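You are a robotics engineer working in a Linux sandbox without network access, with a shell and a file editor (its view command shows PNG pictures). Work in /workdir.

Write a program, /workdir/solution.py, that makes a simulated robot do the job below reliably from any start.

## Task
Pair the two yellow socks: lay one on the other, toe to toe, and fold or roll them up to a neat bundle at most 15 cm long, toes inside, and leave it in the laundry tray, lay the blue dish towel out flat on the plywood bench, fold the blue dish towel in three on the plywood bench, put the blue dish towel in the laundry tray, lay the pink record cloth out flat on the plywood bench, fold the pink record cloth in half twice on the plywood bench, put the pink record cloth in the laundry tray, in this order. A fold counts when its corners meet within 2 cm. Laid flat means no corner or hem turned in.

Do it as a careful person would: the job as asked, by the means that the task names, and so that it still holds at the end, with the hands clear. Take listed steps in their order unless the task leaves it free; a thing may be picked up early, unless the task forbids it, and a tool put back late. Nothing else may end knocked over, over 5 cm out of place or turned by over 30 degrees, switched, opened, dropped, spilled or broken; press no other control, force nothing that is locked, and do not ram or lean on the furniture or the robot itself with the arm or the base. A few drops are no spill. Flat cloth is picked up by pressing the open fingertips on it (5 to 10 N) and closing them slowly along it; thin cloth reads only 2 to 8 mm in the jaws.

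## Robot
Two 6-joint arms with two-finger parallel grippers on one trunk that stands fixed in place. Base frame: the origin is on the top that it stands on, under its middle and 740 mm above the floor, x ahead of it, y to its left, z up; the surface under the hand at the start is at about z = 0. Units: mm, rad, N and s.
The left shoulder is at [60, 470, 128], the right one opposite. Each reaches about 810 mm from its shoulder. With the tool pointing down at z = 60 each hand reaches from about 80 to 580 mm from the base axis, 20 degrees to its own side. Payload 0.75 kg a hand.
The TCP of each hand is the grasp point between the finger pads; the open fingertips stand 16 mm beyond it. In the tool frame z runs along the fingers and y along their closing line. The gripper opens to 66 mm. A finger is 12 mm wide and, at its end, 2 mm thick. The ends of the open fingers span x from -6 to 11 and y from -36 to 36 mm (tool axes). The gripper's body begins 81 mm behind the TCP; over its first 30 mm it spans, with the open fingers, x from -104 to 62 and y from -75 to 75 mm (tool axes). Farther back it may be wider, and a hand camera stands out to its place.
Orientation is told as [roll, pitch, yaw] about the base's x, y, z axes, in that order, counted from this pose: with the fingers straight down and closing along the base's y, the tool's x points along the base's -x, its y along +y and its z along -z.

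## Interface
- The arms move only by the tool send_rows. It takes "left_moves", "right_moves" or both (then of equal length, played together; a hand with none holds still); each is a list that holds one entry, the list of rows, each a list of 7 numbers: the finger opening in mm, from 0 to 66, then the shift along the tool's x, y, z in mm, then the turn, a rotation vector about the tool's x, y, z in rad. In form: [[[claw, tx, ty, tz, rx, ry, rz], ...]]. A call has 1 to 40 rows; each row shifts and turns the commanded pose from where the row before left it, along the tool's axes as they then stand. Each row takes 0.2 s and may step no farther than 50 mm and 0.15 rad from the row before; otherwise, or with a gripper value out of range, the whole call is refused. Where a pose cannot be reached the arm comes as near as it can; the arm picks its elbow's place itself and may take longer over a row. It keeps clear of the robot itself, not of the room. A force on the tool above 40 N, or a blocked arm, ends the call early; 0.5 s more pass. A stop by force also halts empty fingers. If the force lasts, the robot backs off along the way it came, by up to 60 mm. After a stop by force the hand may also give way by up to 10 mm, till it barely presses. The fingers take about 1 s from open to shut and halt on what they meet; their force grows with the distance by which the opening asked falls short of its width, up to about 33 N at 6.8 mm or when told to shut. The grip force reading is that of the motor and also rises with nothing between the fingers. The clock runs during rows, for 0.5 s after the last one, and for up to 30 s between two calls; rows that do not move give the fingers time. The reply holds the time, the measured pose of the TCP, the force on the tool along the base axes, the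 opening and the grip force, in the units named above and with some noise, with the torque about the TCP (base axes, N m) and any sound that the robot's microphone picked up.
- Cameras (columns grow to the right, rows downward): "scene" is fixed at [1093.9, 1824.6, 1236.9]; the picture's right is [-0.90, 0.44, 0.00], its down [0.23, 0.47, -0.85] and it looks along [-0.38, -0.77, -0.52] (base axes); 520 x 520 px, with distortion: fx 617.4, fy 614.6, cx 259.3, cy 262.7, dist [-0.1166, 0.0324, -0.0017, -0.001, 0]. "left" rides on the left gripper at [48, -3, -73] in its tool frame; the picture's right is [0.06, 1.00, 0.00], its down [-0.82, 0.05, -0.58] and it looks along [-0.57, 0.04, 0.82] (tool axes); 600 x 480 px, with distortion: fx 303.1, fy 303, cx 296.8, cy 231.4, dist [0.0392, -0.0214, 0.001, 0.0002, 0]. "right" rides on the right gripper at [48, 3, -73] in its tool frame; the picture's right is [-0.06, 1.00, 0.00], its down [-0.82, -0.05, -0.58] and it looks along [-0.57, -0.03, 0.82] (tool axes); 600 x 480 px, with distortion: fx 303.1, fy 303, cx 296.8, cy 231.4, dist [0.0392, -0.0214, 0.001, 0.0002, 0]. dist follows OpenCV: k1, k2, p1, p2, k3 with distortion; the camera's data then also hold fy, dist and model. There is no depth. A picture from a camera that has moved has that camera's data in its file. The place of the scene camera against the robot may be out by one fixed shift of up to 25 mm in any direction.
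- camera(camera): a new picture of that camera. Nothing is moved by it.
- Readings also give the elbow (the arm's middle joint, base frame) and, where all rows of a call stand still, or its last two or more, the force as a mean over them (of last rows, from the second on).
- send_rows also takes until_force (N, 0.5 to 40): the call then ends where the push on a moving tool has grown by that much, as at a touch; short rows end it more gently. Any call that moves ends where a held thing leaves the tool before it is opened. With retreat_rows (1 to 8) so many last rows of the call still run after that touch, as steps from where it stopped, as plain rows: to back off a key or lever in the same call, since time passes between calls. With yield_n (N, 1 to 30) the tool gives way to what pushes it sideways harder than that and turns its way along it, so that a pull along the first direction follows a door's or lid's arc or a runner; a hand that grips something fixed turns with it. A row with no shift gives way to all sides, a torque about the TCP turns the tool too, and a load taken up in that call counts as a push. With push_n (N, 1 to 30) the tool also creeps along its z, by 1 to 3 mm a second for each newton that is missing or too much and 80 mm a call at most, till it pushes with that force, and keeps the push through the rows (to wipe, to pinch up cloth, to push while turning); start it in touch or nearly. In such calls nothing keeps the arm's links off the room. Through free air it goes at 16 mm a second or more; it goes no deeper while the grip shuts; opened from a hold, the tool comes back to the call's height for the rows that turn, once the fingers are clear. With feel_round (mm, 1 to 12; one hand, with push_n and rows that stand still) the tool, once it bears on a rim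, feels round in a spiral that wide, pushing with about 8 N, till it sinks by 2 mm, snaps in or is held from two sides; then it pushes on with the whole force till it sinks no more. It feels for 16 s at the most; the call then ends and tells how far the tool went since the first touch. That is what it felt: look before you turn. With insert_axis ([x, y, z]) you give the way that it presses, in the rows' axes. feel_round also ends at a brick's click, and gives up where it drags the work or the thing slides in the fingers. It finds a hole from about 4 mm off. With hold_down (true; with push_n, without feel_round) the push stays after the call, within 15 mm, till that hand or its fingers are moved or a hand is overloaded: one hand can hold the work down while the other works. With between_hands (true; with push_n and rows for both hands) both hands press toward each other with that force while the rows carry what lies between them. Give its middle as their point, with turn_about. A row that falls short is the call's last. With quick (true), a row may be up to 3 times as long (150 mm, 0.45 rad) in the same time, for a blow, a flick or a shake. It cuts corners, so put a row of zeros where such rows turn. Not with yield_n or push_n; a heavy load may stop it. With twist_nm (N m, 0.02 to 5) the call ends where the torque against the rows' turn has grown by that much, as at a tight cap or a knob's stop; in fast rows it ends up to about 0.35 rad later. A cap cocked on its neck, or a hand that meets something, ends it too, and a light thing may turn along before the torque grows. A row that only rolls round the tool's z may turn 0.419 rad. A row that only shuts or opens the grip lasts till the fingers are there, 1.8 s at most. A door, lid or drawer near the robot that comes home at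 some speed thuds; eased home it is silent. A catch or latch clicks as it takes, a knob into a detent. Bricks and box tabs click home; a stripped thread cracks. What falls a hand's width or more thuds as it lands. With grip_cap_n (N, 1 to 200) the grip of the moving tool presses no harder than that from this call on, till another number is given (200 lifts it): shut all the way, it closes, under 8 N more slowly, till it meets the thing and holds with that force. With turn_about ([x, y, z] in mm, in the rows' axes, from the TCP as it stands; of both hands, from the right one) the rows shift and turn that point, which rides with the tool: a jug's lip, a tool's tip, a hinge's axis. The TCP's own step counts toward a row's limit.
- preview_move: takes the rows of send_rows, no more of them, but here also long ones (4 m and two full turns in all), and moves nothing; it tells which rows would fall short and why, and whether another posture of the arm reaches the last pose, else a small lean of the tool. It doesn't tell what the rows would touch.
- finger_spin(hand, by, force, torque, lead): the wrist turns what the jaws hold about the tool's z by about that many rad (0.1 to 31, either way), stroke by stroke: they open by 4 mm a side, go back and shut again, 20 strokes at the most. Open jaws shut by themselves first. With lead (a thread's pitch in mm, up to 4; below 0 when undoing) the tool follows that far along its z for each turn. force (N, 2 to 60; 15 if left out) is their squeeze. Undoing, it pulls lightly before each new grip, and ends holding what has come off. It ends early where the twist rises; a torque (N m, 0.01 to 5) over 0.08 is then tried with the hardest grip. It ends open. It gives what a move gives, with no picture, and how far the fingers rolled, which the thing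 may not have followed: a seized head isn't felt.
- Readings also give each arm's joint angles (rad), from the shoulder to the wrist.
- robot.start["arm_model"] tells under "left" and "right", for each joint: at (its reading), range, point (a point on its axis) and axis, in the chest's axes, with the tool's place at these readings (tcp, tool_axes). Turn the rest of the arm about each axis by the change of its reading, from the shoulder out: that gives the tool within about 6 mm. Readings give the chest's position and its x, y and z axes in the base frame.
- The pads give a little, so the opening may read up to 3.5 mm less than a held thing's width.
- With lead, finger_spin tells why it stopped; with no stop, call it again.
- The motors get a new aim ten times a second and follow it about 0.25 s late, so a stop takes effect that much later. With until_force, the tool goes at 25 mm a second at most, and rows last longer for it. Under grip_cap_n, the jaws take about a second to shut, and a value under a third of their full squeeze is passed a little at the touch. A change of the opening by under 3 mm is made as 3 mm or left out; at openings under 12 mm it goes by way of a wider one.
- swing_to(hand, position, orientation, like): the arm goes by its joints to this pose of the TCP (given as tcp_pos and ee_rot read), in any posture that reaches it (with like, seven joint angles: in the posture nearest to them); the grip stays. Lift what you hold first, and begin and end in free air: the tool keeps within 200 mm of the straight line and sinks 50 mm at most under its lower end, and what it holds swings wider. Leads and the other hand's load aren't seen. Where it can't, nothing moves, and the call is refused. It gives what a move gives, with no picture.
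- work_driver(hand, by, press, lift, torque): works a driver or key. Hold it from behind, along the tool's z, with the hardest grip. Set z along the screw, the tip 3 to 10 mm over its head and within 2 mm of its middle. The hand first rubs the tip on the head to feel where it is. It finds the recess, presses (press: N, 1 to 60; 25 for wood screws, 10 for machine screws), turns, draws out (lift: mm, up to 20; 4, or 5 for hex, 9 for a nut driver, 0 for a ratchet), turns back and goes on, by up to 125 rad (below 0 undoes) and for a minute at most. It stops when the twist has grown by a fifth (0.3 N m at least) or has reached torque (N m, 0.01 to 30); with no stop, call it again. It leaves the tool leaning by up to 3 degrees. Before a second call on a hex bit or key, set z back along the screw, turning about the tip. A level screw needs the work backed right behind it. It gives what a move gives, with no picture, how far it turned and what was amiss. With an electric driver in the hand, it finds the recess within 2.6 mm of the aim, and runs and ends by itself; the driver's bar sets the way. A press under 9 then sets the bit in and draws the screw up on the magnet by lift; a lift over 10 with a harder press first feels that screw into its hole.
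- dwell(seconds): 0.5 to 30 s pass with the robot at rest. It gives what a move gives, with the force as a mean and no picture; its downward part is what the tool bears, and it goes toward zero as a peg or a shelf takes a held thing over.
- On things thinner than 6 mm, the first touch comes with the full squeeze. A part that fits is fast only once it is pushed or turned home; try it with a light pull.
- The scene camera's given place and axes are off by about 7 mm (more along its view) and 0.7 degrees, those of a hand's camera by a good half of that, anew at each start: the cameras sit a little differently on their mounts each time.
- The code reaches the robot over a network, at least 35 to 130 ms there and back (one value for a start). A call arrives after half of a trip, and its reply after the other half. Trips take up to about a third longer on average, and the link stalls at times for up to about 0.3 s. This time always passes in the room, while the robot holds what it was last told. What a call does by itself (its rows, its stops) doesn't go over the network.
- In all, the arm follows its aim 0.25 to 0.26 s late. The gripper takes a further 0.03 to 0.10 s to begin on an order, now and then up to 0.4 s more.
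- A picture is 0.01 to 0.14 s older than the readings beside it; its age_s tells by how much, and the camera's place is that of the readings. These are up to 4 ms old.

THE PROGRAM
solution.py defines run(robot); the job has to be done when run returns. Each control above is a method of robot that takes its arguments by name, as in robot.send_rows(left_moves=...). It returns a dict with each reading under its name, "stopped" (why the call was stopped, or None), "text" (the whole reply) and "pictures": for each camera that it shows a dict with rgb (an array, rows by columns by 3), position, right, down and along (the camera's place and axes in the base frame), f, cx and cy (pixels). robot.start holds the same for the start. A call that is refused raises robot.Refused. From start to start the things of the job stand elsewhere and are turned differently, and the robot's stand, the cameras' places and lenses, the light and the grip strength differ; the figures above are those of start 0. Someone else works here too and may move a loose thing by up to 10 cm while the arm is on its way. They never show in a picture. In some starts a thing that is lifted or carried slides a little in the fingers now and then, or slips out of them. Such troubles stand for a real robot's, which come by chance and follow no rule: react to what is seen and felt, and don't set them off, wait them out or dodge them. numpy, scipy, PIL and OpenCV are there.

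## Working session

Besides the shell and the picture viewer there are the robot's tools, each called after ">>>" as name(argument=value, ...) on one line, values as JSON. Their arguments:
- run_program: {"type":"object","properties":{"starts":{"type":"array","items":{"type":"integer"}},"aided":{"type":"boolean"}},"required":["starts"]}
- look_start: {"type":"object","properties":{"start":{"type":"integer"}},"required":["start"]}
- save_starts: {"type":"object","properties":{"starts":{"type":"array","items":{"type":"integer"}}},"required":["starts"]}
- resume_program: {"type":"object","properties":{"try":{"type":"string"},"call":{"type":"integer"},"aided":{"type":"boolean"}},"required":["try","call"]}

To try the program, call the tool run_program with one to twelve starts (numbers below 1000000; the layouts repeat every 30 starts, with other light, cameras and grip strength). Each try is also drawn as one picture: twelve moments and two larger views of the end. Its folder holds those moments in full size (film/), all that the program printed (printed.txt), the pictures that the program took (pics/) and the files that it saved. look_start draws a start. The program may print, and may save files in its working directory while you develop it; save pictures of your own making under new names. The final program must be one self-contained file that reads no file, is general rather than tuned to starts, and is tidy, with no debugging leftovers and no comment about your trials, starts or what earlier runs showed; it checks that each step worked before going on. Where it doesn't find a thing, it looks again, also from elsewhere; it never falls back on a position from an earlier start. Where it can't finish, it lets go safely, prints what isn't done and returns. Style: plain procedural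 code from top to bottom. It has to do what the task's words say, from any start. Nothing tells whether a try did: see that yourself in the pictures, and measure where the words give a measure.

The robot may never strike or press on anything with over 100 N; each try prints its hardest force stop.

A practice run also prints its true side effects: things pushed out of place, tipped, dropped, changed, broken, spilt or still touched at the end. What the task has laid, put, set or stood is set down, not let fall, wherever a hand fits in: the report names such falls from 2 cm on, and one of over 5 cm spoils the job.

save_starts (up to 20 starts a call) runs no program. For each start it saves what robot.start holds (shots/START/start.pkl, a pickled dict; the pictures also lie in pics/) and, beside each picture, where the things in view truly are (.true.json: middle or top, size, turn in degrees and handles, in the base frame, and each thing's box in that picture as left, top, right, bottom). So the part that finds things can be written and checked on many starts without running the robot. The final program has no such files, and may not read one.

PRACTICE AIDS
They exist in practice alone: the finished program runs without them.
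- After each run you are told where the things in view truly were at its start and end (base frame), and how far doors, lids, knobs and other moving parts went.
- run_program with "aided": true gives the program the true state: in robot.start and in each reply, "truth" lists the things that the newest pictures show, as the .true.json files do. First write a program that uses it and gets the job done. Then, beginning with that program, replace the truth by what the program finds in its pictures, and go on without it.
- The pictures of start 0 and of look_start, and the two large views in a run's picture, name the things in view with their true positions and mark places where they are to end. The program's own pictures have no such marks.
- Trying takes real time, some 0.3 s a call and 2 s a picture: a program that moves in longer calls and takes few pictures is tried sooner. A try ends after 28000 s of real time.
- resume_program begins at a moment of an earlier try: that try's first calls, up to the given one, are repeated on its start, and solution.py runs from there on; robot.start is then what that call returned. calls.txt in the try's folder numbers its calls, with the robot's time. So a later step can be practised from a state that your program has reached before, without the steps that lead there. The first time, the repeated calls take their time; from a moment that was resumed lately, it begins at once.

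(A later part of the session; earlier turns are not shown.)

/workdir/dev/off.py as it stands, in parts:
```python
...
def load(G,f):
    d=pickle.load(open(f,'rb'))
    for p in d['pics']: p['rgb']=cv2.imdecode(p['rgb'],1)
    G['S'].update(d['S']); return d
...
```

View /workdir/pics/v.png

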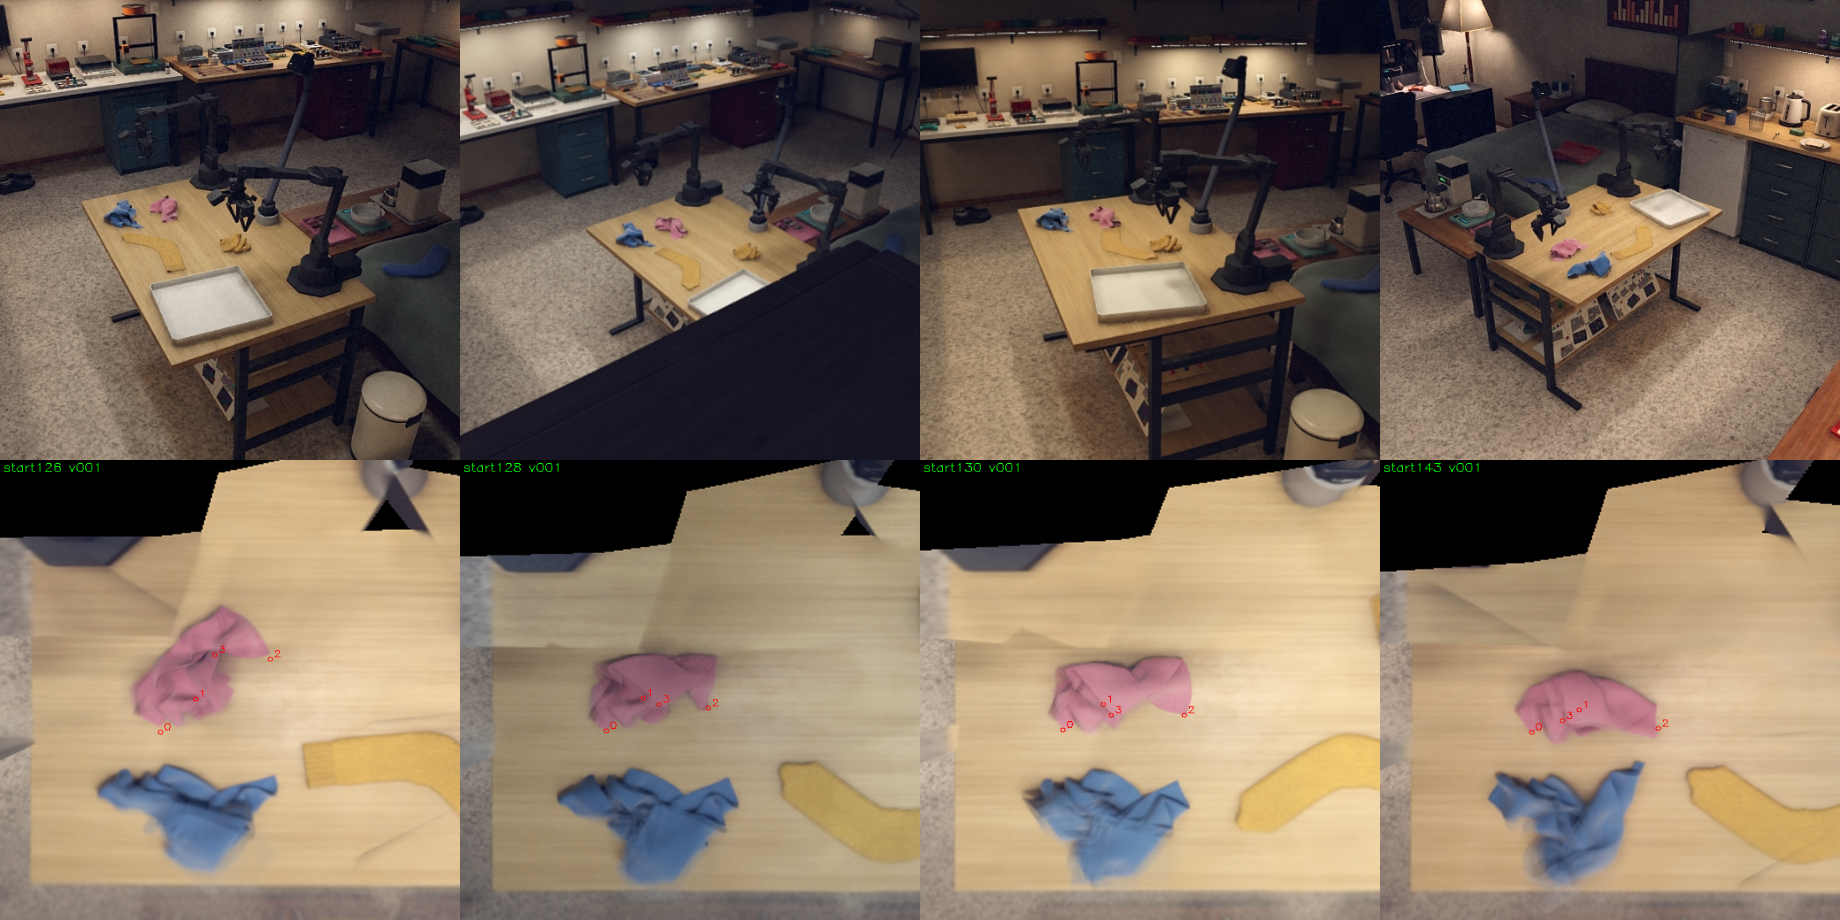

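```bash
cd /workdir; grep -l "push_n" dev/*.py runs/*/solution.py | head; grep -h "push_n" dev/*.py | head -5; grep -rhiE "crept|creep|push(es|ed)" runs/00*/log.txt runs/01*/log.txt runs/00*/printed.txt 2>/dev/null | head -5 | cut -c1-400; python3 - <<'E'
import json
for s in range(0,30,4):
    t=[t for t in json.load(open(f'/workdir/shots/{s}/pics/000_scene.true.json'))['things'] if 'bench' in t['name']][0]
    print(s,{k:v for k,v in t.items() if k not in('name','box')})
E
```

```text
dev/base1.py
runs/005_start0/solution.py
runs/006_start1/solution.py
runs/006_start10/solution.py
runs/006_start3/solution.py
runs/006_start5/solution.py
runs/006_start7/solution.py
runs/006_start9/solution.py
        if r['stopped'] or np.linalg.norm(pose(h)[0]-S['cmd'][h][0])>25 or 'push_n' in kw: sync(h)
0 {'top': [310.0, 50.0, 0.0], 'size': [1190.0, 790.0], 'yaw': 90.0}
4 {'top': [310.0, 50.0, 0.0], 'size': [1190.0, 790.0], 'yaw': 90.0}
8 {'top': [310.0, 50.0, 0.0], 'size': [1190.0, 790.0], 'yaw': 90.0}
12 {'top': [310.0, 50.0, 0.0], 'size': [1190.0, 790.0], 'yaw': 90.0}
16 {'top': [310.0, 50.0, 0.0], 'size': [1190.0, 790.0], 'yaw': 90.0}
20 {'top': [310.0, 50.0, 0.0], 'size': [1190.0, 790.0], 'yaw': 90.0}
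24 {'top': [310.0, 50.0, 0.0], 'size': [1190.0, 790.0], 'yaw': 90.0}
28 {'top': [310.0, 50.0, 0.0], 'size': [1190.0, 790.0], 'yaw': 90.0}
```

```bash
cd /workdir/dev; wc -l *.py; cat a_arm.py
```

```text
   254 a_arm.py
   139 b_cam.py
   196 b_cam2.py
    94 ba.py
    37 base0.py
    98 base1.py
    16 build.py
   495 c_hand.py
    68 cal2.py
    16 crop.py
   214 d_see.py
    51 dry.py
   282 e_cloth.py
     5 ed.py
    18 f1.py
   237 f_sock.py
    27 fl.py
    23 g_run.py
    19 lays.py
    11 mont.py
    25 mos.py
    27 off.py
   157 old_c_hand.py
   839 old_x4_solution.py
    26 ov.py
     9 ov2.py
     6 pk.py
     9 qv.py
    28 r1.py
    24 r2.py
    20 r3.py
    17 seq.py
    23 t1.py
    10 t10.py
    20 t11.py
    22 t12.py
    12 t13.py
    19 t14.py
    12 t15.py
    17 t16.py
    15 t17.py
    16 t18.py
    16 t19.py
    18 t2.py
    11 t20.py
    41 t21.py
    12 t22.py
    13 t3.py
    18 t4.py
    33 t5.py
    12 t6.py
    15 t7.py
    16 t8.py
    18 t9.py
    23 tips.py
    22 views.py
    29 x1.py
     2 x10.py
    34 x11.py
     6 x12.py
    39 x2.py
   104 x3.py
   151 x4.py
    19 x5.py
    16 x6.py
    15 x7.py
     8 x8.py
    26 x9.py
    49 x_common.py
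    32 z_dev.py
  4451 total
from itertools import permutations, product

import numpy as np
import cv2
from scipy import ndimage
from scipy.spatial.transform import Rotation

# ---------------------------------------------------------------- the arms

HANDS = ('left', 'right')
SIDE = {'left': 1.0, 'right': -1.0}
UPPER_ARM, ELBOW_BEND, FOREARM, HAND = 305.94, 0.1974, 300.0, 199.7
DOWN = np.diag([-1.0, 1.0, -1.0])
TIP = np.array([3.0, 0.0, 16.0])
OPEN = 66.0

S = {}


class GiveUp(Exception):
    """A step cannot be finished."""


def vec(*values):
    return np.array(values, float)


def norm(v):
    return float(np.linalg.norm(v))


def unit(v):
    return np.asarray(v, float) / (norm(v) + 1e-9)


def heading(angle):
    return vec(np.cos(angle), np.sin(angle))


def angle_of(v):
    return float(np.arctan2(v[1], v[0]))


def across(v):
    return vec(-v[1], v[0])


def cross(a, b):
    return a[..., 0] * b[..., 1] - a[..., 1] * b[..., 0]


def wrap(angle):
    return (angle + np.pi) % (2 * np.pi) - np.pi


def turned(v, angle):
    return rot_z(angle)[:2, :2] @ v


def rot_z(a):
    c, s = np.cos(a), np.sin(a)
    return np.array([[c, -s, 0], [s, c, 0], [0, 0, 1.0]])


def rot_y(a):
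    c, s = np.cos(a), np.sin(a)
    return np.array([[c, 0, s], [0, 1.0, 0], [-s, 0, c]])


def rot_vec(v):
    return cv2.Rodrigues(np.asarray(v, float))[0]


def forward(hand, q):
    """Place and axes of the TCP for six joint angles."""
    turn = rot_z(q[0])
    fore = turn @ rot_y(q[1] + q[2])
    axes = fore @ rot_z(q[3]) @ rot_y(q[4]) @ rot_z(q[5])
    upper = (turn @ rot_y(q[1] + ELBOW_BEND))[:, 2]
    return S['shoulder'][hand] + UPPER_ARM * upper + FOREARM * fore[:, 2] + HAND * axes[:, 2], axes


def inverse(hand, tcp, axes):
    """Joint angles for a TCP pose, or None where the wrist is out of reach."""
    w = tcp - HAND * axes[:, 2] - S['shoulder'][hand]
    d = norm(w)
    if not 100 < d < UPPER_ARM + FOREARM - 2:
        return None
    turn, slope = np.arctan2(w[1], w[0]), np.arctan2(np.hypot(w[0], w[1]), w[2])
    lift = slope - np.arccos((UPPER_ARM ** 2 + d * d - FOREARM ** 2) / (2 * UPPER_ARM * d)) - ELBOW_BEND
    fore = slope + np.arccos((FOREARM ** 2 + d * d - UPPER_ARM ** 2) / (2 * FOREARM * d))
    m = (rot_z(turn) @ rot_y(fore)).T @ axes
    return vec(turn, lift, fore - lift, np.arctan2(m[1, 2], m[0, 2]),
               np.arccos(np.clip(m[2, 2], -1, 1)), np.arctan2(m[2, 1], -m[2, 0]))


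def joint_readings(hand):
    q = np.array(S['last'][hand + '_joint angles'], float)[[0, 1, 3, 4, 5, 6]]
    q[[0, 3, 5]] *= -SIDE[hand]
    return q


def read_pose(hand):
    last = S['last']
    return vec(*last[hand + '_tcp_pos']), Rotation.from_euler('xyz', last[hand + '_ee_rot']).as_matrix() @ DOWN


# A pose is [x, y, z, yaw, lean x, lean y]: where the fingertips are, which way the hand's camera
# faces, and how far (rad) the fingers tilt from straight down toward +x and +y.

def pose(xy, z, yaw, lean=(0, 0)):
    return vec(xy[0], xy[1], z, yaw, lean[0], lean[1])


def raised(p, z):
    return pose(p, z, p[3], p[4:])


def shifted(p, by):
    return pose(p[:2] + by, p[2], p[3], p[4:])


def frame_of(p):
    axes = rot_vec([p[5], -p[4], 0]) @ rot_z(p[3]) @ DOWN
    return p[:3] - axes @ TIP, axes


def backed(p, by):
    """A pose drawn back along the fingers."""
    return p - np.r_[by * frame_of(p)[1][:, 2], 0, 0, 0]


def pose_of(hand, tcp, axes):
    z = axes[:, 2]
    lean = unit(z[:2]) * np.arccos(np.clip(-z[2], -1, 1))
    level = rot_vec([lean[1], -lean[0], 0]).T @ axes
    tip = tcp + axes @ TIP
    out = bearing(hand, tip)
    return pose(tip, tip[2], out + wrap(angle_of(-level[:, 0]) - out), lean)


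def bearing(hand, xy):
    """The direction from a hand's shoulder to a place."""
    return angle_of(np.asarray(xy[:2]) - S['shoulder'][hand][:2])


def distance(hand, xy):
    return norm(np.asarray(xy[:2]) - S['shoulder'][hand][:2])


def motor_angles(hand, p):
    """What the motors must read for the fingertips to be truly at a pose; None if they cannot."""
    q = inverse(hand, *frame_of(p))
    if q is None:
        return None
    q = q - S['error'][hand][:6]
    fits = -1.7 < q[1] < 1.2 and 0.45 < q[2] < 3.0 and abs(q[3]) < 1.6 and 0.15 < q[4] < 2.16 and abs(q[5]) < 3.02
    return q if fits else None


def within_reach(hand, p, way, most=1.5):
    """The pose with as little further lean along `way` as brings it in reach, or None."""
    for extra in np.arange(0, most, 0.03):
        trial = p + np.r_[0, 0, 0, 0, way * extra]
        if motor_angles(hand, trial) is not None:
            return trial
    return None


def where(hand):
    """The true pose of the fingertips, from the motors and the calibration."""
    return pose_of(hand, *forward(hand, joint_readings(hand) + S['error'][hand][:6]))


def motor_frame(hand, p):
    """What the TCP must read for the fingertips to be at a pose, leaning more or turning less if need be; else None."""
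    out = bearing(hand, p)
    for way in (1, -1):
        for limit in (2.9, 2.6, 2.3):
            near = within_reach(hand, pose(p, p[2], out + np.clip(p[3] - out, -limit, limit), p[4:]), way * heading(out))
            if near is not None:
                return forward(hand, motor_angles(hand, near))
    return None


def step_between(a, b):
    return np.r_[a[1].T @ (b[0] - a[0]), cv2.Rodrigues(a[1].T @ b[1])[0].ravel()]


def split(a, b, parts):
    """The step from one frame to another, as so many rows."""
    turn = step_between(a, b)[3:] / parts
    frames = [(a[0] + (b[0] - a[0]) * k / parts, a[1] @ rot_vec(turn * k)) for k in range(parts + 1)]
    return [step_between(u, v) for u, v in zip(frames, frames[1:])]


def move(*legs, **options):
    """Plays legs one after the other; returns False if they are out of reach or the robot stopped on the way.

    A leg is a dict: under a hand's name its next pose, 'grip' the openings by hand,
    'speed' in mm/s and 'rows' the least number of rows.
    """
    hands = [h for h in HANDS if any(h in leg or h in leg.get('grip', {}) for leg in legs)]
    if any(leg.get('speed', 0) > 245 for leg in legs):
        options['quick'] = True
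    longest, widest = (148, 0.44) if 'quick' in options else (49, 0.147)
    rows = {h: [] for h in hands}
    aim, sent, grip = dict(S['aim']), dict(S['sent']), dict(S['grip'])
    for leg in legs:
        goal = {h: leg.get(h, aim[h]) for h in hands}
        opening = {h: leg.get('grip', {}).get(h, grip[h]) for h in hands}
        way = max(norm(goal[h][:3] - aim[h][:3]) for h in hands)
        turn = max(norm(goal[h][3:] - aim[h][3:]) for h in hands)
        count = int(max(leg.get('rows', 1), np.ceil(way / (0.2 * leg.get('speed', 230))), np.ceil(1.1 * turn / widest)))
        for share in np.arange(1, count + 1) / count:
            frame = {h: motor_frame(h, aim[h] + share * (goal[h] - aim[h])) if h in leg else sent[h] for h in hands}
            if None in frame.values():
                log('RES unreachable', aim, goal)  #DEV
                return False
            steps = [step_between(sent[h], frame[h]) for h in hands]
            parts = 1 + int(max(max(norm(s[:3]) / longest, norm(s[3:]) / widest) for s in steps))
            for h in hands:
                width = grip[h] + share * (opening[h] - grip[h])
                rows[h] += [np.round(np.r_[width, s], 6).tolist() for s in split(sent[h], frame[h], parts)]
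                sent[h] = frame[h]
        aim.update(goal)
        grip.update(opening)
    for first in range(0, len(rows[hands[0]]), 40):
        S['last'] = S['robot'].send_rows(**{h + '_moves': [rows[h][first:first + 40]] for h in hands}, **options)
        trace_move(hands, sent, len(rows[hands[0]]))  #DEV
        if S['last']['stopped'] or 'out of reach' in S['last']['text']:
            for h in hands:
                take_stock(h, 0 in (S['grip'][h], grip[h]))
            return False
    S['aim'], S['sent'], S['grip'] = aim, sent, grip
    return True


def take_stock(hand, told_to_shut=False):
    """Starts the bookkeeping of commands anew from the readings."""
    S['aim'][hand], S['sent'][hand] = where(hand), read_pose(hand)
    opening = S['last'][hand + '_opening']
    S['grip'][hand] = 0.0 if told_to_shut and opening < 24 else float(np.clip(opening, 0.1, OPEN))


def begin(robot):
    S.clear()
    S.update(robot=robot, last=robot.start, aim={}, sent={}, grip={}, doubted=False,
             floor=dict.fromkeys(HANDS, 2.0), roll=dict.fromkeys(HANDS, 0.0), error={h: np.zeros(12) for h in HANDS})
    chest = vec(*robot.start['chest position'])
    S['shoulder'] = {h: chest + robot.start['arm_model'][h]['point'][1] for h in HANDS}
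    for hand in HANDS:
        take_stock(hand)
```

```bash
cd /workdir/dev; cat c_hand.py
```

```text
# ---------------------------------------------------------------- going places and looking

SURVEY = [(0.15, -0.15, 1.45, 0, 1.85, 0.15), (0.2, -0.5, 2.0, 0, 1.2, -0.3), (0.7, 0.1, 1.5, 0, 1.55, 0.6),
          (0.5, 0.1, 0.9, 0, 2.1, -0.8), (0.85, 0.15, 0.65, 0, 2.05, 0), (0.6, 0.35, 0.9, 0, 1.9, 0.9),
          (0.6, 0.12, 0.92, 0.7, 1.87, 0.98)]
FAST, REACH = 480, 715


def other(hand):
    return HANDS[1 - HANDS.index(hand)]


def posture(hand, q):
    """The pose for joint angles of the right arm, mirrored for the left."""
    return pose_of(hand, *forward(hand, np.array(q) * ([-1, 1, 1, -1, 1, -1] if hand == 'left' else 1)))


def rest(hand):
    return pose((270, SIDE[hand] * 440), 260, -SIDE[hand] * 0.3)


def travel(goals, opening=OPEN):
    """Takes empty hands up and over to their poses, another hand out of the way; returns whether they got there."""
    goals = dict(goals)
    for hand in HANDS:
        if hand not in goals and norm(S['aim'][hand][:2] - goals[other(hand)][:2]) < 420:
            goals[hand] = rest(hand)
    for attempt in range(4):
        up = {h: raised(S['aim'][h], 110) for h in goals if S['aim'][h][2] < 100 and norm((S['aim'][h] - goals[h])[:2]) > 60}
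        legs = [{**up, 'speed': 350}] if up else []
        if attempt > 1:
            legs.append({h: rest(h) for h in HANDS})
        if move(*legs, {**goals, 'grip': dict.fromkeys(goals, opening), 'speed': FAST}, {'rows': 1}):
            return True
    log('RES travel failed', goals)  #DEV
    return False


def look(goals):
    travel(goals)
    pics = [snap(h) for h in goals]
    keep('look', pics)  #DEV
    return pics


def survey():
    """Pictures of the whole bench, from poses that differ enough to calibrate on."""
    pics = []
    for q in SURVEY:
        travel({h: posture(h, q) for h in HANDS})
        pics += [snap(h) for h in HANDS]
    return pics


def overview(y=0.0):
    """Pictures of a strip of the bench, 40 cm wide and from front to back."""
    return look({h: pose((370, y + SIDE[h] * 215), 340, -SIDE[h] * np.pi / 2, (0.08, -SIDE[h] * 0.17)) for h in HANDS})


def look_at(xy):
    """A picture of a place from above, by the nearer hand."""
    hand = min(HANDS, key=lambda h: distance(h, xy))
    out = bearing(hand, xy)
    xy = S['shoulder'][hand][:2] + np.clip(distance(hand, xy), 260, 800) * heading(out)
    for lean in np.arange(0, 1.3, 0.05):
        goal = pose(xy - (35 + 320 * np.sin(lean)) * heading(out), 320 * np.cos(lean), out, lean * heading(out))
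        goal[0] = max(goal[0], 170)
        if motor_angles(hand, goal) is not None:
            break
    return look({hand: goal})


def find(colour, pics, height=2.0, most=1):
    """The largest patches of a colour; takes more pictures till they are found and seen all round."""
    for attempt in range(6):
        found = patches(pics, colour, height)[:most]
        if not found or found[0]['area'] < 6000:
            pics = survey()
            continue
        hidden = [(s['line'][~s['seen']], s['centre']) for s in found if (~s['seen']).sum() > 8]
        if not hidden or attempt > 3:
            keep('find', pics)  #DEV
            return found
        points, centre = hidden[0]
        first = points[np.random.default_rng(attempt).integers(len(points))]
        place = points[np.linalg.norm(points - first, axis=1) < 120].mean(0)
        pics = pics + look_at(place + 40 * unit(place - centre))
    raise GiveUp('nothing %s is to be seen' % colour)


def tray_pictures():
    """Pictures of both halves of the tray."""
    centre = in_tray(-50, 0)
    return [look({'left': pose(centre + vec(0, 55 * way), 360, way * np.pi / 2, (0.12, 0))})[0] for way in (1, -1)]


def find_tray(pics):
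    for attempt in range(3):
        tray = fit_tray(pics)
        if tray:
            S['tray'] = tray
            return
        pics = survey()
    raise GiveUp('the laundry tray is not to be seen')


# ---------------------------------------------------------------- where and how to stand on a cloth

# A grip is the place where one fingertip stands on the cloth, and the way from the cloth's edge to that place.
DEPTH, INSET, PIN, RIM_GAP = 35.0, 16.0, 26.0, 24.0


def stance(hand, xy, yaw, lean=(0, 0), facing=0.0):
    """A pose on the bench, in reach, with the closing line level and as nearly square to `yaw` as can be.

    Of the two ways round it takes the one nearer to `facing`, and of `lean` the part that keeps the line level.
    """
    out = bearing(hand, xy)
    xy = S['shoulder'][hand][:2] + np.clip(distance(hand, xy), 150, REACH) * heading(out)
    spare = (18 + 18 * max(np.sin(out - yaw), 0)) * heading(out)
    for share in np.linspace(1, 0, 11):
        ahead = out + share * wrap(2 * (yaw - out)) / 2
        way, behind = heading(ahead), out + wrap(ahead + np.pi - out)
        turn = behind if np.cos(ahead - facing) < 0 and abs(behind - out) < 2.6 else ahead
        found = within_reach(hand, pose(xy + spare, 0, turn, way * (way @ lean)), way, 1 - 0.25 * share - way @ lean)
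        if found is not None:
            break
    else:
        found = pose(xy + spare, 0, out)
    return raised(shifted(found, -spare), TRAY_FLOOR * (beyond_rim(xy, S['tray']) < 0))


def lean_for(gap):
    """How far two hands lean toward each other, so that their bodies stay clear at this distance."""
    return float(np.clip(0.18 + (215 - gap) / 190, 0.18, 0.7))


def stances(grips, turns=None):
    """The poses for grips, such that the hands can go on to turn by so much."""
    poses = {}
    for hand, (at, inward) in grips.items():
        span = grips.get(other(hand), grips[hand])[0] - at
        facing = (bearing(hand, at) - SIDE[hand] - turns[hand]) / 2 if turns else S['aim'][hand][3]
        poses[hand] = stance(hand, at, angle_of(inward) + np.pi / 2, lean_for(norm(span)) * unit(span), facing)
    return poses


def wrist_gap(grips, turn):
    """How far the two wrists stay apart while they look at these grips."""
    left, right = (backed(p, 300) for p in stances(grips, dict.fromkeys(HANDS, turn)).values())
    return norm((left - right)[:2])


def clears_rim(grip, opening=OPEN):
    gaps = beyond_rim(grip[0] - np.outer([0, opening], grip[1]), S['tray'])
    return gaps.min() > RIM_GAP or gaps.max() < -RIM_GAP


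def off_rim(grip, opening=OPEN):
    """The grip, moved deeper into the cloth where a finger would meet the tray's rim; None if that is no help."""
    deeper = [(grip[0] + more * grip[1], grip[1]) for more in range(0, 50, 4)]
    return next((g for g in deeper if clears_rim(g, opening)), None)


def effort(hand, grip):
    """How awkward a grip is for a hand: nought in easy reach, infinite out of reach."""
    at, inward = grip
    if distance(hand, at) > REACH or not clears_rim(grip, 56):
        return np.inf
    p = stance(hand, at, angle_of(inward) + np.pi / 2)
    cramped = max(0, 220 - distance(hand, at)) / 30 + max(0, 150 - at[0]) / 15
    return norm(p[4:]) + 5 * abs(heading(p[3]) @ inward) + cramped


def handier(grip):
    return min(HANDS, key=lambda h: (effort(h, grip) + distance(h, grip[0]) / 1000, distance(h, grip[0])))


def moved_to(hand, xy, z, turn=0.0):
    """A hand's present pose, moved to a place and turned as far as its wrist allows."""
    out = bearing(hand, xy)
    return pose(xy, z, out + np.clip(S['aim'][hand][3] + turn - out, -2.7, 2.7))


# ---------------------------------------------------------------- pinching and stroking

# A try at a pinch: how much the closing line is tilted, how much farther in it is set, and how hard it is pressed.
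TRIES = [(0.0, 0, 7), (0.04, 6, 10), (-0.035, 10, 10)]


def holds(hand):
    return S['grip'][hand] == 0 and S['last'][hand + '_opening'] > 0.4


def press(targets, above, force=7):
    """Sets the fingertips down on their places with a light force; returns False if they met something higher."""
    move({**{h: raised(p, above + S['floor'][h]) for h, p in targets.items()}, 'speed': 300})
    aims = {h: shifted(p, (p - where(h))[:2] - 3 * heading(bearing(h, p))) for h, p in targets.items()}
    depth = {h: S['floor'][h] + targets[h][2] - 2.5 - force / 2 for h in targets}
    for attempt in range(6):
        move({**{h: raised(aims[h], depth[h]) for h in targets}, 'speed': 100}, {'rows': 1})
        light = [h for h in targets if S['last'][h + '_contact_force'][2] < force]
        if not light:
            break
        for h in light:
            depth[h] -= 4
    heights = {h: where(h)[2] - p[2] for h, p in targets.items()}
    if max(heights.values()) > 27:
        log('RES high', heights)  #DEV
        return False
    S['floor'].update({h: float(np.clip(z, -10, 8)) for h, z in heights.items()})
    return True


def levelled(hand, p):
    """A pose, tilted along its closing line by what the hand has been found to need for both fingertips to touch."""
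    return tilted(p, S['roll'][hand] * across(heading(p[3])))


def jaw(pin, way, opening, pile):
    """The pose with one fingertip on a pile of this height at `pin`, and the other on the bench behind it."""
    opening = max(opening, 1.7 * pile, 11 * (pile > 0))
    tilt = np.arcsin(pile / (opening + 1e-9))
    return raised(tilted(shifted(pin, -opening / 2 * np.cos(tilt) * way), tilt * way), pin[2] + pile / 2)


def sweep_up(pins, ways, opening, top, pile, force):
    """Sets one finger of each hand on its pin and sweeps the cloth up against it with the other, along `ways`."""
    starts = {h: jaw(p, ways[h], opening, pile) for h, p in pins.items()}
    above = {h: raised(p, top + 60) for h, p in starts.items()}
    if not (move({**above, 'grip': dict.fromkeys(pins, opening), 'speed': FAST}) and press(starts, top + 16, force)):
        return False
    info = {h: f"err={(where(h) - starts[h])[:2].round(0)} z={where(h)[2]:.0f} F={S['last'][h + '_contact_force'][2]}" for h in pins}  #DEV
    legs = [{**{h: S['aim'][h] - starts[h] + jaw(p, ways[h], width, pile) for h, p in pins.items()},
             'grip': dict.fromkeys(pins, width)} for width in np.linspace(opening, 0, 7 + int(pile / 3))[1:]]
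    lifted = {h: raised(jaw(shifted(p, 15 * ways[h]), ways[h], 0, pile), p[2] + S['floor'][h] + pile + 30) for h, p in pins.items()}
    lift = {**lifted, 'speed': 70}, {'rows': 1}
    if not move(*legs, {'rows': 2}, *lift):
        move({'grip': dict.fromkeys(pins, 0)}, *lift)
    log('RES pinch', opening, force, pile, {h: info[h] + f" -> {state(h)} lean={pins[h][4:]} roll={S['roll'][h]:.3f}" for h in pins})  #DEV
    return True


def pinch(shape, targets, inward, opening, top, pile, tries):
    """Pinches a thing at the targets; a hand that comes up empty makes the next of the tries."""
    closing = {h: across(heading(p[3])) for h, p in targets.items()}
    sense = {h: np.sign(closing[h] @ inward[h]) for h in targets}
    empty = list(targets)
    for tilt, inset, force in tries:
        trials = {}
        for hand in empty:
            p, along = levelled(hand, targets[hand]), heading(targets[hand][3])
            p = shifted(p, inset * along * np.sign(along @ (shape['centre'] - p[:2])))
            trials[hand] = tilted(p, tilt * sense[hand] * closing[hand])
        if not sweep_up(trials, {h: sense[h] * closing[h] for h in empty}, opening, top, pile, force):
            break
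        for hand in filter(holds, empty):
            S['roll'][hand] = float(np.clip(S['roll'][hand] + 0.5 * tilt * sense[hand] * (top == 0), -0.05, 0.05))
        empty = [h for h in targets if not holds(h)]
        if not empty:
            return True
    return False


def sight(shape, poses, grips):
    """By hand, how far a close look along the fingers shows a thing's outline from where it was; None if it has moved."""
    pics = look({h: backed(p, 150) for h, p in poses.items()})
    drifts = {pic['hand']: drift(shape, pic, grips[pic['hand']][0]) for pic in pics}
    S['doubted'] = not S['doubted'] and any(d is None for d in drifts.values())
    if S['doubted']: log('RES doubted')  #DEV
    return None if S['doubted'] else {h: vec(0, 0) if d is None else d for h, d in drifts.items()}


def take(shape, grips, turns, opening=52, top=0, pile=0.0, tries=TRIES):
    """Looks closely once more and pinches a thing; returns what the look showed if every hand has it, else None.

    `top` is how high it may stand, `pile` how thick its layers are when pressed.
    """
    targets = stances(grips, turns)
    drifts = sight(shape, {h: raised(p, top) for h, p in targets.items()}, grips)
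    if drifts:
        targets = {h: shifted(p, drifts[h]) for h, p in targets.items()}
        if pinch(shape, targets, {h: grips[h][1] for h in grips}, opening, top, pile, tries):
            return drifts
        put_down(grips)
    return None


def tilted(p, by):
    return p + np.r_[0, 0, 0, 0, by]


def stroke(grips, top=0):
    """Pins cloth with one finger and opens the other outward over it, which lays a curled hem or corner down."""
    grips = {h: off_rim(grip) for h, grip in grips.items() if off_rim(grip) and distance(h, grip[0]) < REACH}
    starts = {h: tilted(levelled(h, p), -0.03 * grips[h][1]) for h, p in stances(grips).items()}
    if grips and travel({h: raised(p, top + 60) for h, p in starts.items()}, 4) and press(starts, top + 22):
        ends = {h: raised(shifted(S['aim'][h], -31 * grips[h][1]), S['aim'][h][2] + 1) for h in grips}
        move({**ends, 'grip': dict.fromkeys(grips, OPEN), 'rows': 7}, {'rows': 1},
             {**{h: raised(p, top + 60) for h, p in ends.items()}, 'speed': 150})


# ---------------------------------------------------------------- carrying and letting go

def carry(*legs):
    """Moves with cloth in the hands; returns False as soon as a hand has lost it or cannot go on."""
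    hands = [h for h in HANDS if any(h in leg for leg in legs)]
    for attempt in range(4):
        if not all(holds(h) for h in hands):
            break
        if move(*legs):
            return all(holds(h) for h in hands)
        gaps = [sum(norm(leg[h][:3] - S['aim'][h][:3]) for h in hands if h in leg) or np.inf for leg in legs]
        legs = legs[int(np.argmin(gaps)):]
    log('RES lost', {h: state(h) for h in hands})  #DEV
    return False


def let_go(hands, opening, brush=None):
    """Opens the fingers and draws them off upward, aslant as far as they are tilted along their closing line.

    With a way to `brush` they first pass low over what they held, so that a hem cannot fall back on the cloth.
    """
    low, above = {}, {}
    for hand in hands:
        p, closing = S['aim'][hand], across(heading(S['aim'][hand][3]))
        aslant = closing * (closing @ p[4:])
        if brush is not None:
            low[hand] = p = tilted(raised(shifted(p, 48 * brush), p[2] + 13), -aslant)
        above[hand] = raised(shifted(p, -55 * aslant * (brush is None)), p[2] + 60)
    for attempt in range(3):
        if move({'grip': dict.fromkeys(hands, opening)}, *[{**low, 'speed': 100}] * bool(low), {**above, 'speed': 200}):
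            break


def put_down(hands):
    """Lowers whatever the hands still hold where they are, and lets go."""
    low = {h: raised(S['aim'][h], min(S['aim'][h][2], 45)) for h in hands if holds(h)}
    if low:
        move({**low, 'speed': 150})
    let_go(hands, 50)


def set_down(legs, places, opening, brush=None):
    """Carries cloth along the legs and the last bit down to its places, making up for the sag of the arms, and lets go."""
    if carry(*legs):
        sag = {h: np.r_[(where(h) - S['aim'][h])[:3], 0, 0, 0] for h in places}
        if carry({**{h: raised(p, p[2] + S['floor'][h]) - sag[h] for h, p in places.items()}, 'speed': 100}):
            log('RES down', {h: (where(h) - p)[:3].round(0) for h, p in places.items()})  #DEV
            if D.get('peek'): peek('down', places)  #DEV
            let_go(places, opening, brush)
            return True
    put_down(places)
    return False


def hoist(goals):
    """The legs that take held cloth to the poses, rising first; two hands keep their distance while they turn."""
    legs = []
    for share, rise in ((0.1, 0.45), (0.35, 0.85), (0.68, 1), (1, 1)):
        leg = {h: S['aim'][h] + vec(share, share, rise, share, share, share) * (p - S['aim'][h]) for h, p in goals.items()}
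        if len(leg) == 2:
            before, span, after = ((poses['left'] - poses['right'])[:2] for poses in (S['aim'], leg, goals))
            short = (1 - share) * norm(before) + share * norm(after) - norm(span)
            leg = {h: shifted(p, SIDE[h] * short / 2 * unit(span)) for h, p in leg.items()}
        legs.append({**leg, 'speed': 330})
    return legs


def hand_gap():
    return norm((S['aim']['left'] - S['aim']['right'])[:2])


def stretch(most):
    """Draws the hands apart till the cloth between them is taut; returns the distance at which it just is."""
    def apart(by):
        return {h: shifted(S['aim'][h], vec(0, SIDE[h] * by / 2)) for h in HANDS}
    gap = hand_gap()
    # The first bit takes up the friction of the joints, which would pass for the pull of the cloth.
    move({**apart(14), 'speed': 40})
    f0 = [S['last'][h + '_contact_force'][1] for h in HANDS]  #DEV
    move(apart(max(most - gap, 20)), until_force=5)
    log('RES stretch', round(gap), round(hand_gap()), f0, [S['last'][h + '_contact_force'][1] for h in HANDS], [state(h) for h in HANDS], str(S['last']['stopped'])[:30])  #DEV
    return max(gap, hand_gap() - 20)


def spread(places, run, hang, opening=26, brush=None):
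    """Lets held cloth hang, then lays it out by sinking along `run` to the places, and lets go."""
    def stage(share, z):
        return {h: raised(shifted(p, (share - 1) * run), p[2] + z) for h, p in places.items()}
    legs = [{'rows': 2}, stage(0.24, 0.93 * hang), stage(0.57, 0.6 * hang),
            stage(1 - 35 / norm(run), min(48, 0.4 * hang)), stage(1 - 10 / norm(run), 18)]
    return set_down(hoist(stage(0, hang + 35)) + legs, places, opening, brush)


def leaning_back(hand, p, way):
    """A pose with the fingers pointing back against `way` as far as can be, so that a hem let go falls forward."""
    trials = (tilted(p, -lean * way) for lean in np.arange(0.6, 0, -0.05))
    return next((t for t in trials if motor_angles(hand, raised(t, 40)) is not None and motor_angles(hand, t) is not None), p)


def flip(places, opening=26):
    """Folds the held edge over to the places, along a path on which the cloth hangs without pulling."""
    starts = S['aim']
    half = np.mean([norm((places[h] - starts[h])[:2]) for h in places]) / 2
    legs = [{**{h: raised(starts[h] + share * (p - starts[h]), p[2] + 18 + rise * half) for h, p in places.items()}, 'speed': 170}
            for share, rise in ((0.12, 0.25), (0.36, 0.64), (0.5, 0.7), (0.66, 0.58), (0.95, 0.05))]
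    return set_down(legs, places, opening)


# ---------------------------------------------------------------- taking hold of a heap or a pile

def tip_grip(shape, tip):
    body = GRID[shape['mask']]
    inward = unit(body[np.linalg.norm(body - tip, axis=1) < 55].mean(0) - tip)
    return tip + (DEPTH + 3) * inward, inward


def middle_grips(shape):
    """Grips round about the middle of a patch."""
    room = ndimage.distance_transform_edt(shape['mask'])
    middle = GRID[np.unravel_index((room - np.linalg.norm(GRID - shape['centre'], axis=-1) / 20).argmax(), room.shape)]
    return [(middle + 25 * heading(a), heading(a)) for a in np.arange(8) * np.pi / 4]


def best_tip(shape, hands, shun=()):
    """The hand and the grip for the tip that juts out most, and lies far from the places to shun."""
    far = np.linalg.norm(shape['line'] - shape['centre'], axis=1)
    corners, options = corners_of(shape), [(-8, grip) for grip in middle_grips(shape)]
    for i in np.nonzero(far == ndimage.maximum_filter1d(far, 31, mode='wrap'))[0]:
        grip = tip_grip(shape, shape['line'][i])
        flaw = min([c['flaw'] for c in corners if norm(c['at'] - shape['line'][i]) < 15] + [8])
        options.append((far[i] / 30 - flaw / 4 + min([norm(grip[0] - p) for p in shun], default=0) / 60, off_rim(grip) or grip))
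    others = ndimage.binary_dilation(shape['all'] & ~shape['mask'], iterations=7)
    options = [(effort(hand, grip) + 4 * rank - gain + 5 * others[cell_of(grip[0] - 58 * grip[1])], hand, grip)
               for gain, grip in options for rank, hand in enumerate(hands)]
    cost, hand, grip = min(options, key=lambda option: option[0])
    if cost == np.inf:
        raise GiveUp('the %s thing lies out of reach' % shape['colour'])
    return hand, grip


def trail(shape, hand, grip, goal, run, hang):
    """Lifts a thing by one grip and draws it out over the bench, the held tip first."""
    way = unit(run)
    turn = wrap(angle_of(-way) - angle_of(grip[1]))
    log('RES trail', hand, grip, goal)  #DEV
    if not (take(shape, {hand: grip}, {hand: turn}, 58, top=30) and spread({hand: moved_to(hand, goal, 8, turn)}, run, hang, 30)):
        return False
    behind = goal - 15 * way, -way
    stroke({hand if effort(hand, behind) < 1 else handier(behind): behind}, 10)
    return True


def end_grip(shape, way, depth):
    """A grip in the middle of the end from which `way` leads into a folded thing, and the length behind it."""
    inward, body = axis_of(shape, way), GRID[shape['mask']]
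    along = body @ inward
    middle = body[along < along.min() + 2 * depth].mean(0)
    along = along[np.abs(cross(body - middle, inward)) < 12]
    return (middle + (along.min() + depth - middle @ inward) * inward, inward), np.ptp(along) - depth


def put_in_tray(shape, out, side, end, pile, depth):
    """Takes a folded thing by its left (1) or right (-1) end and lays it in the tray; returns it anew."""
    find_tray(tray_pictures())
    way, thick = end * S['tray']['side'], pile > 10
    for attempt in range(4):
        grip, behind = end_grip(shape, vec(0, -end), depth)
        turn = wrap(angle_of(-way) - angle_of(grip[1]))
        if take(shape, {'left': grip}, {'left': turn}, min(depth + 20, OPEN), 45 if thick else 20, pile):
            break
        shape = find(shape['colour'], look_at(shape['centre']), shape['height'])[0]
    else:
        return shape
    peek('scooped', ['left']); note('scooped', shape['colour'].replace('yellow', 'sock'))  #DEV
    goal = in_tray(out, side) + (behind - depth) / 2 * way
    place = leaning_back('left', moved_to('left', goal, TRAY_FLOOR + 12 + pile / 2, turn), way)
    if behind < 150:
        spread({'left': place}, 110 * way, behind + 20, 60)
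    else:
        # A long cloth is drawn over the rim, since its layers would part if it hung.
        rim = in_tray(out, -TRAY_SIZE[1] / 2)
        path = (rim - 60 * way, 85), (rim + 35 * way, 85), (goal - 15 * way, 36)
        set_down([{'left': pose(xy, z, place[3], place[4:]), 'speed': 150} for xy, z in path], {'left': place}, 56)
    peek('released', ['left'])  #DEV
    pics = tray_pictures()
    find_tray(pics)
    return find(shape['colour'], pics, shape['height'] + TRAY_FLOOR)[0]


def lies_in_tray(shape):
    return beyond_rim(shape['line'], S['tray']).max() < 6
```

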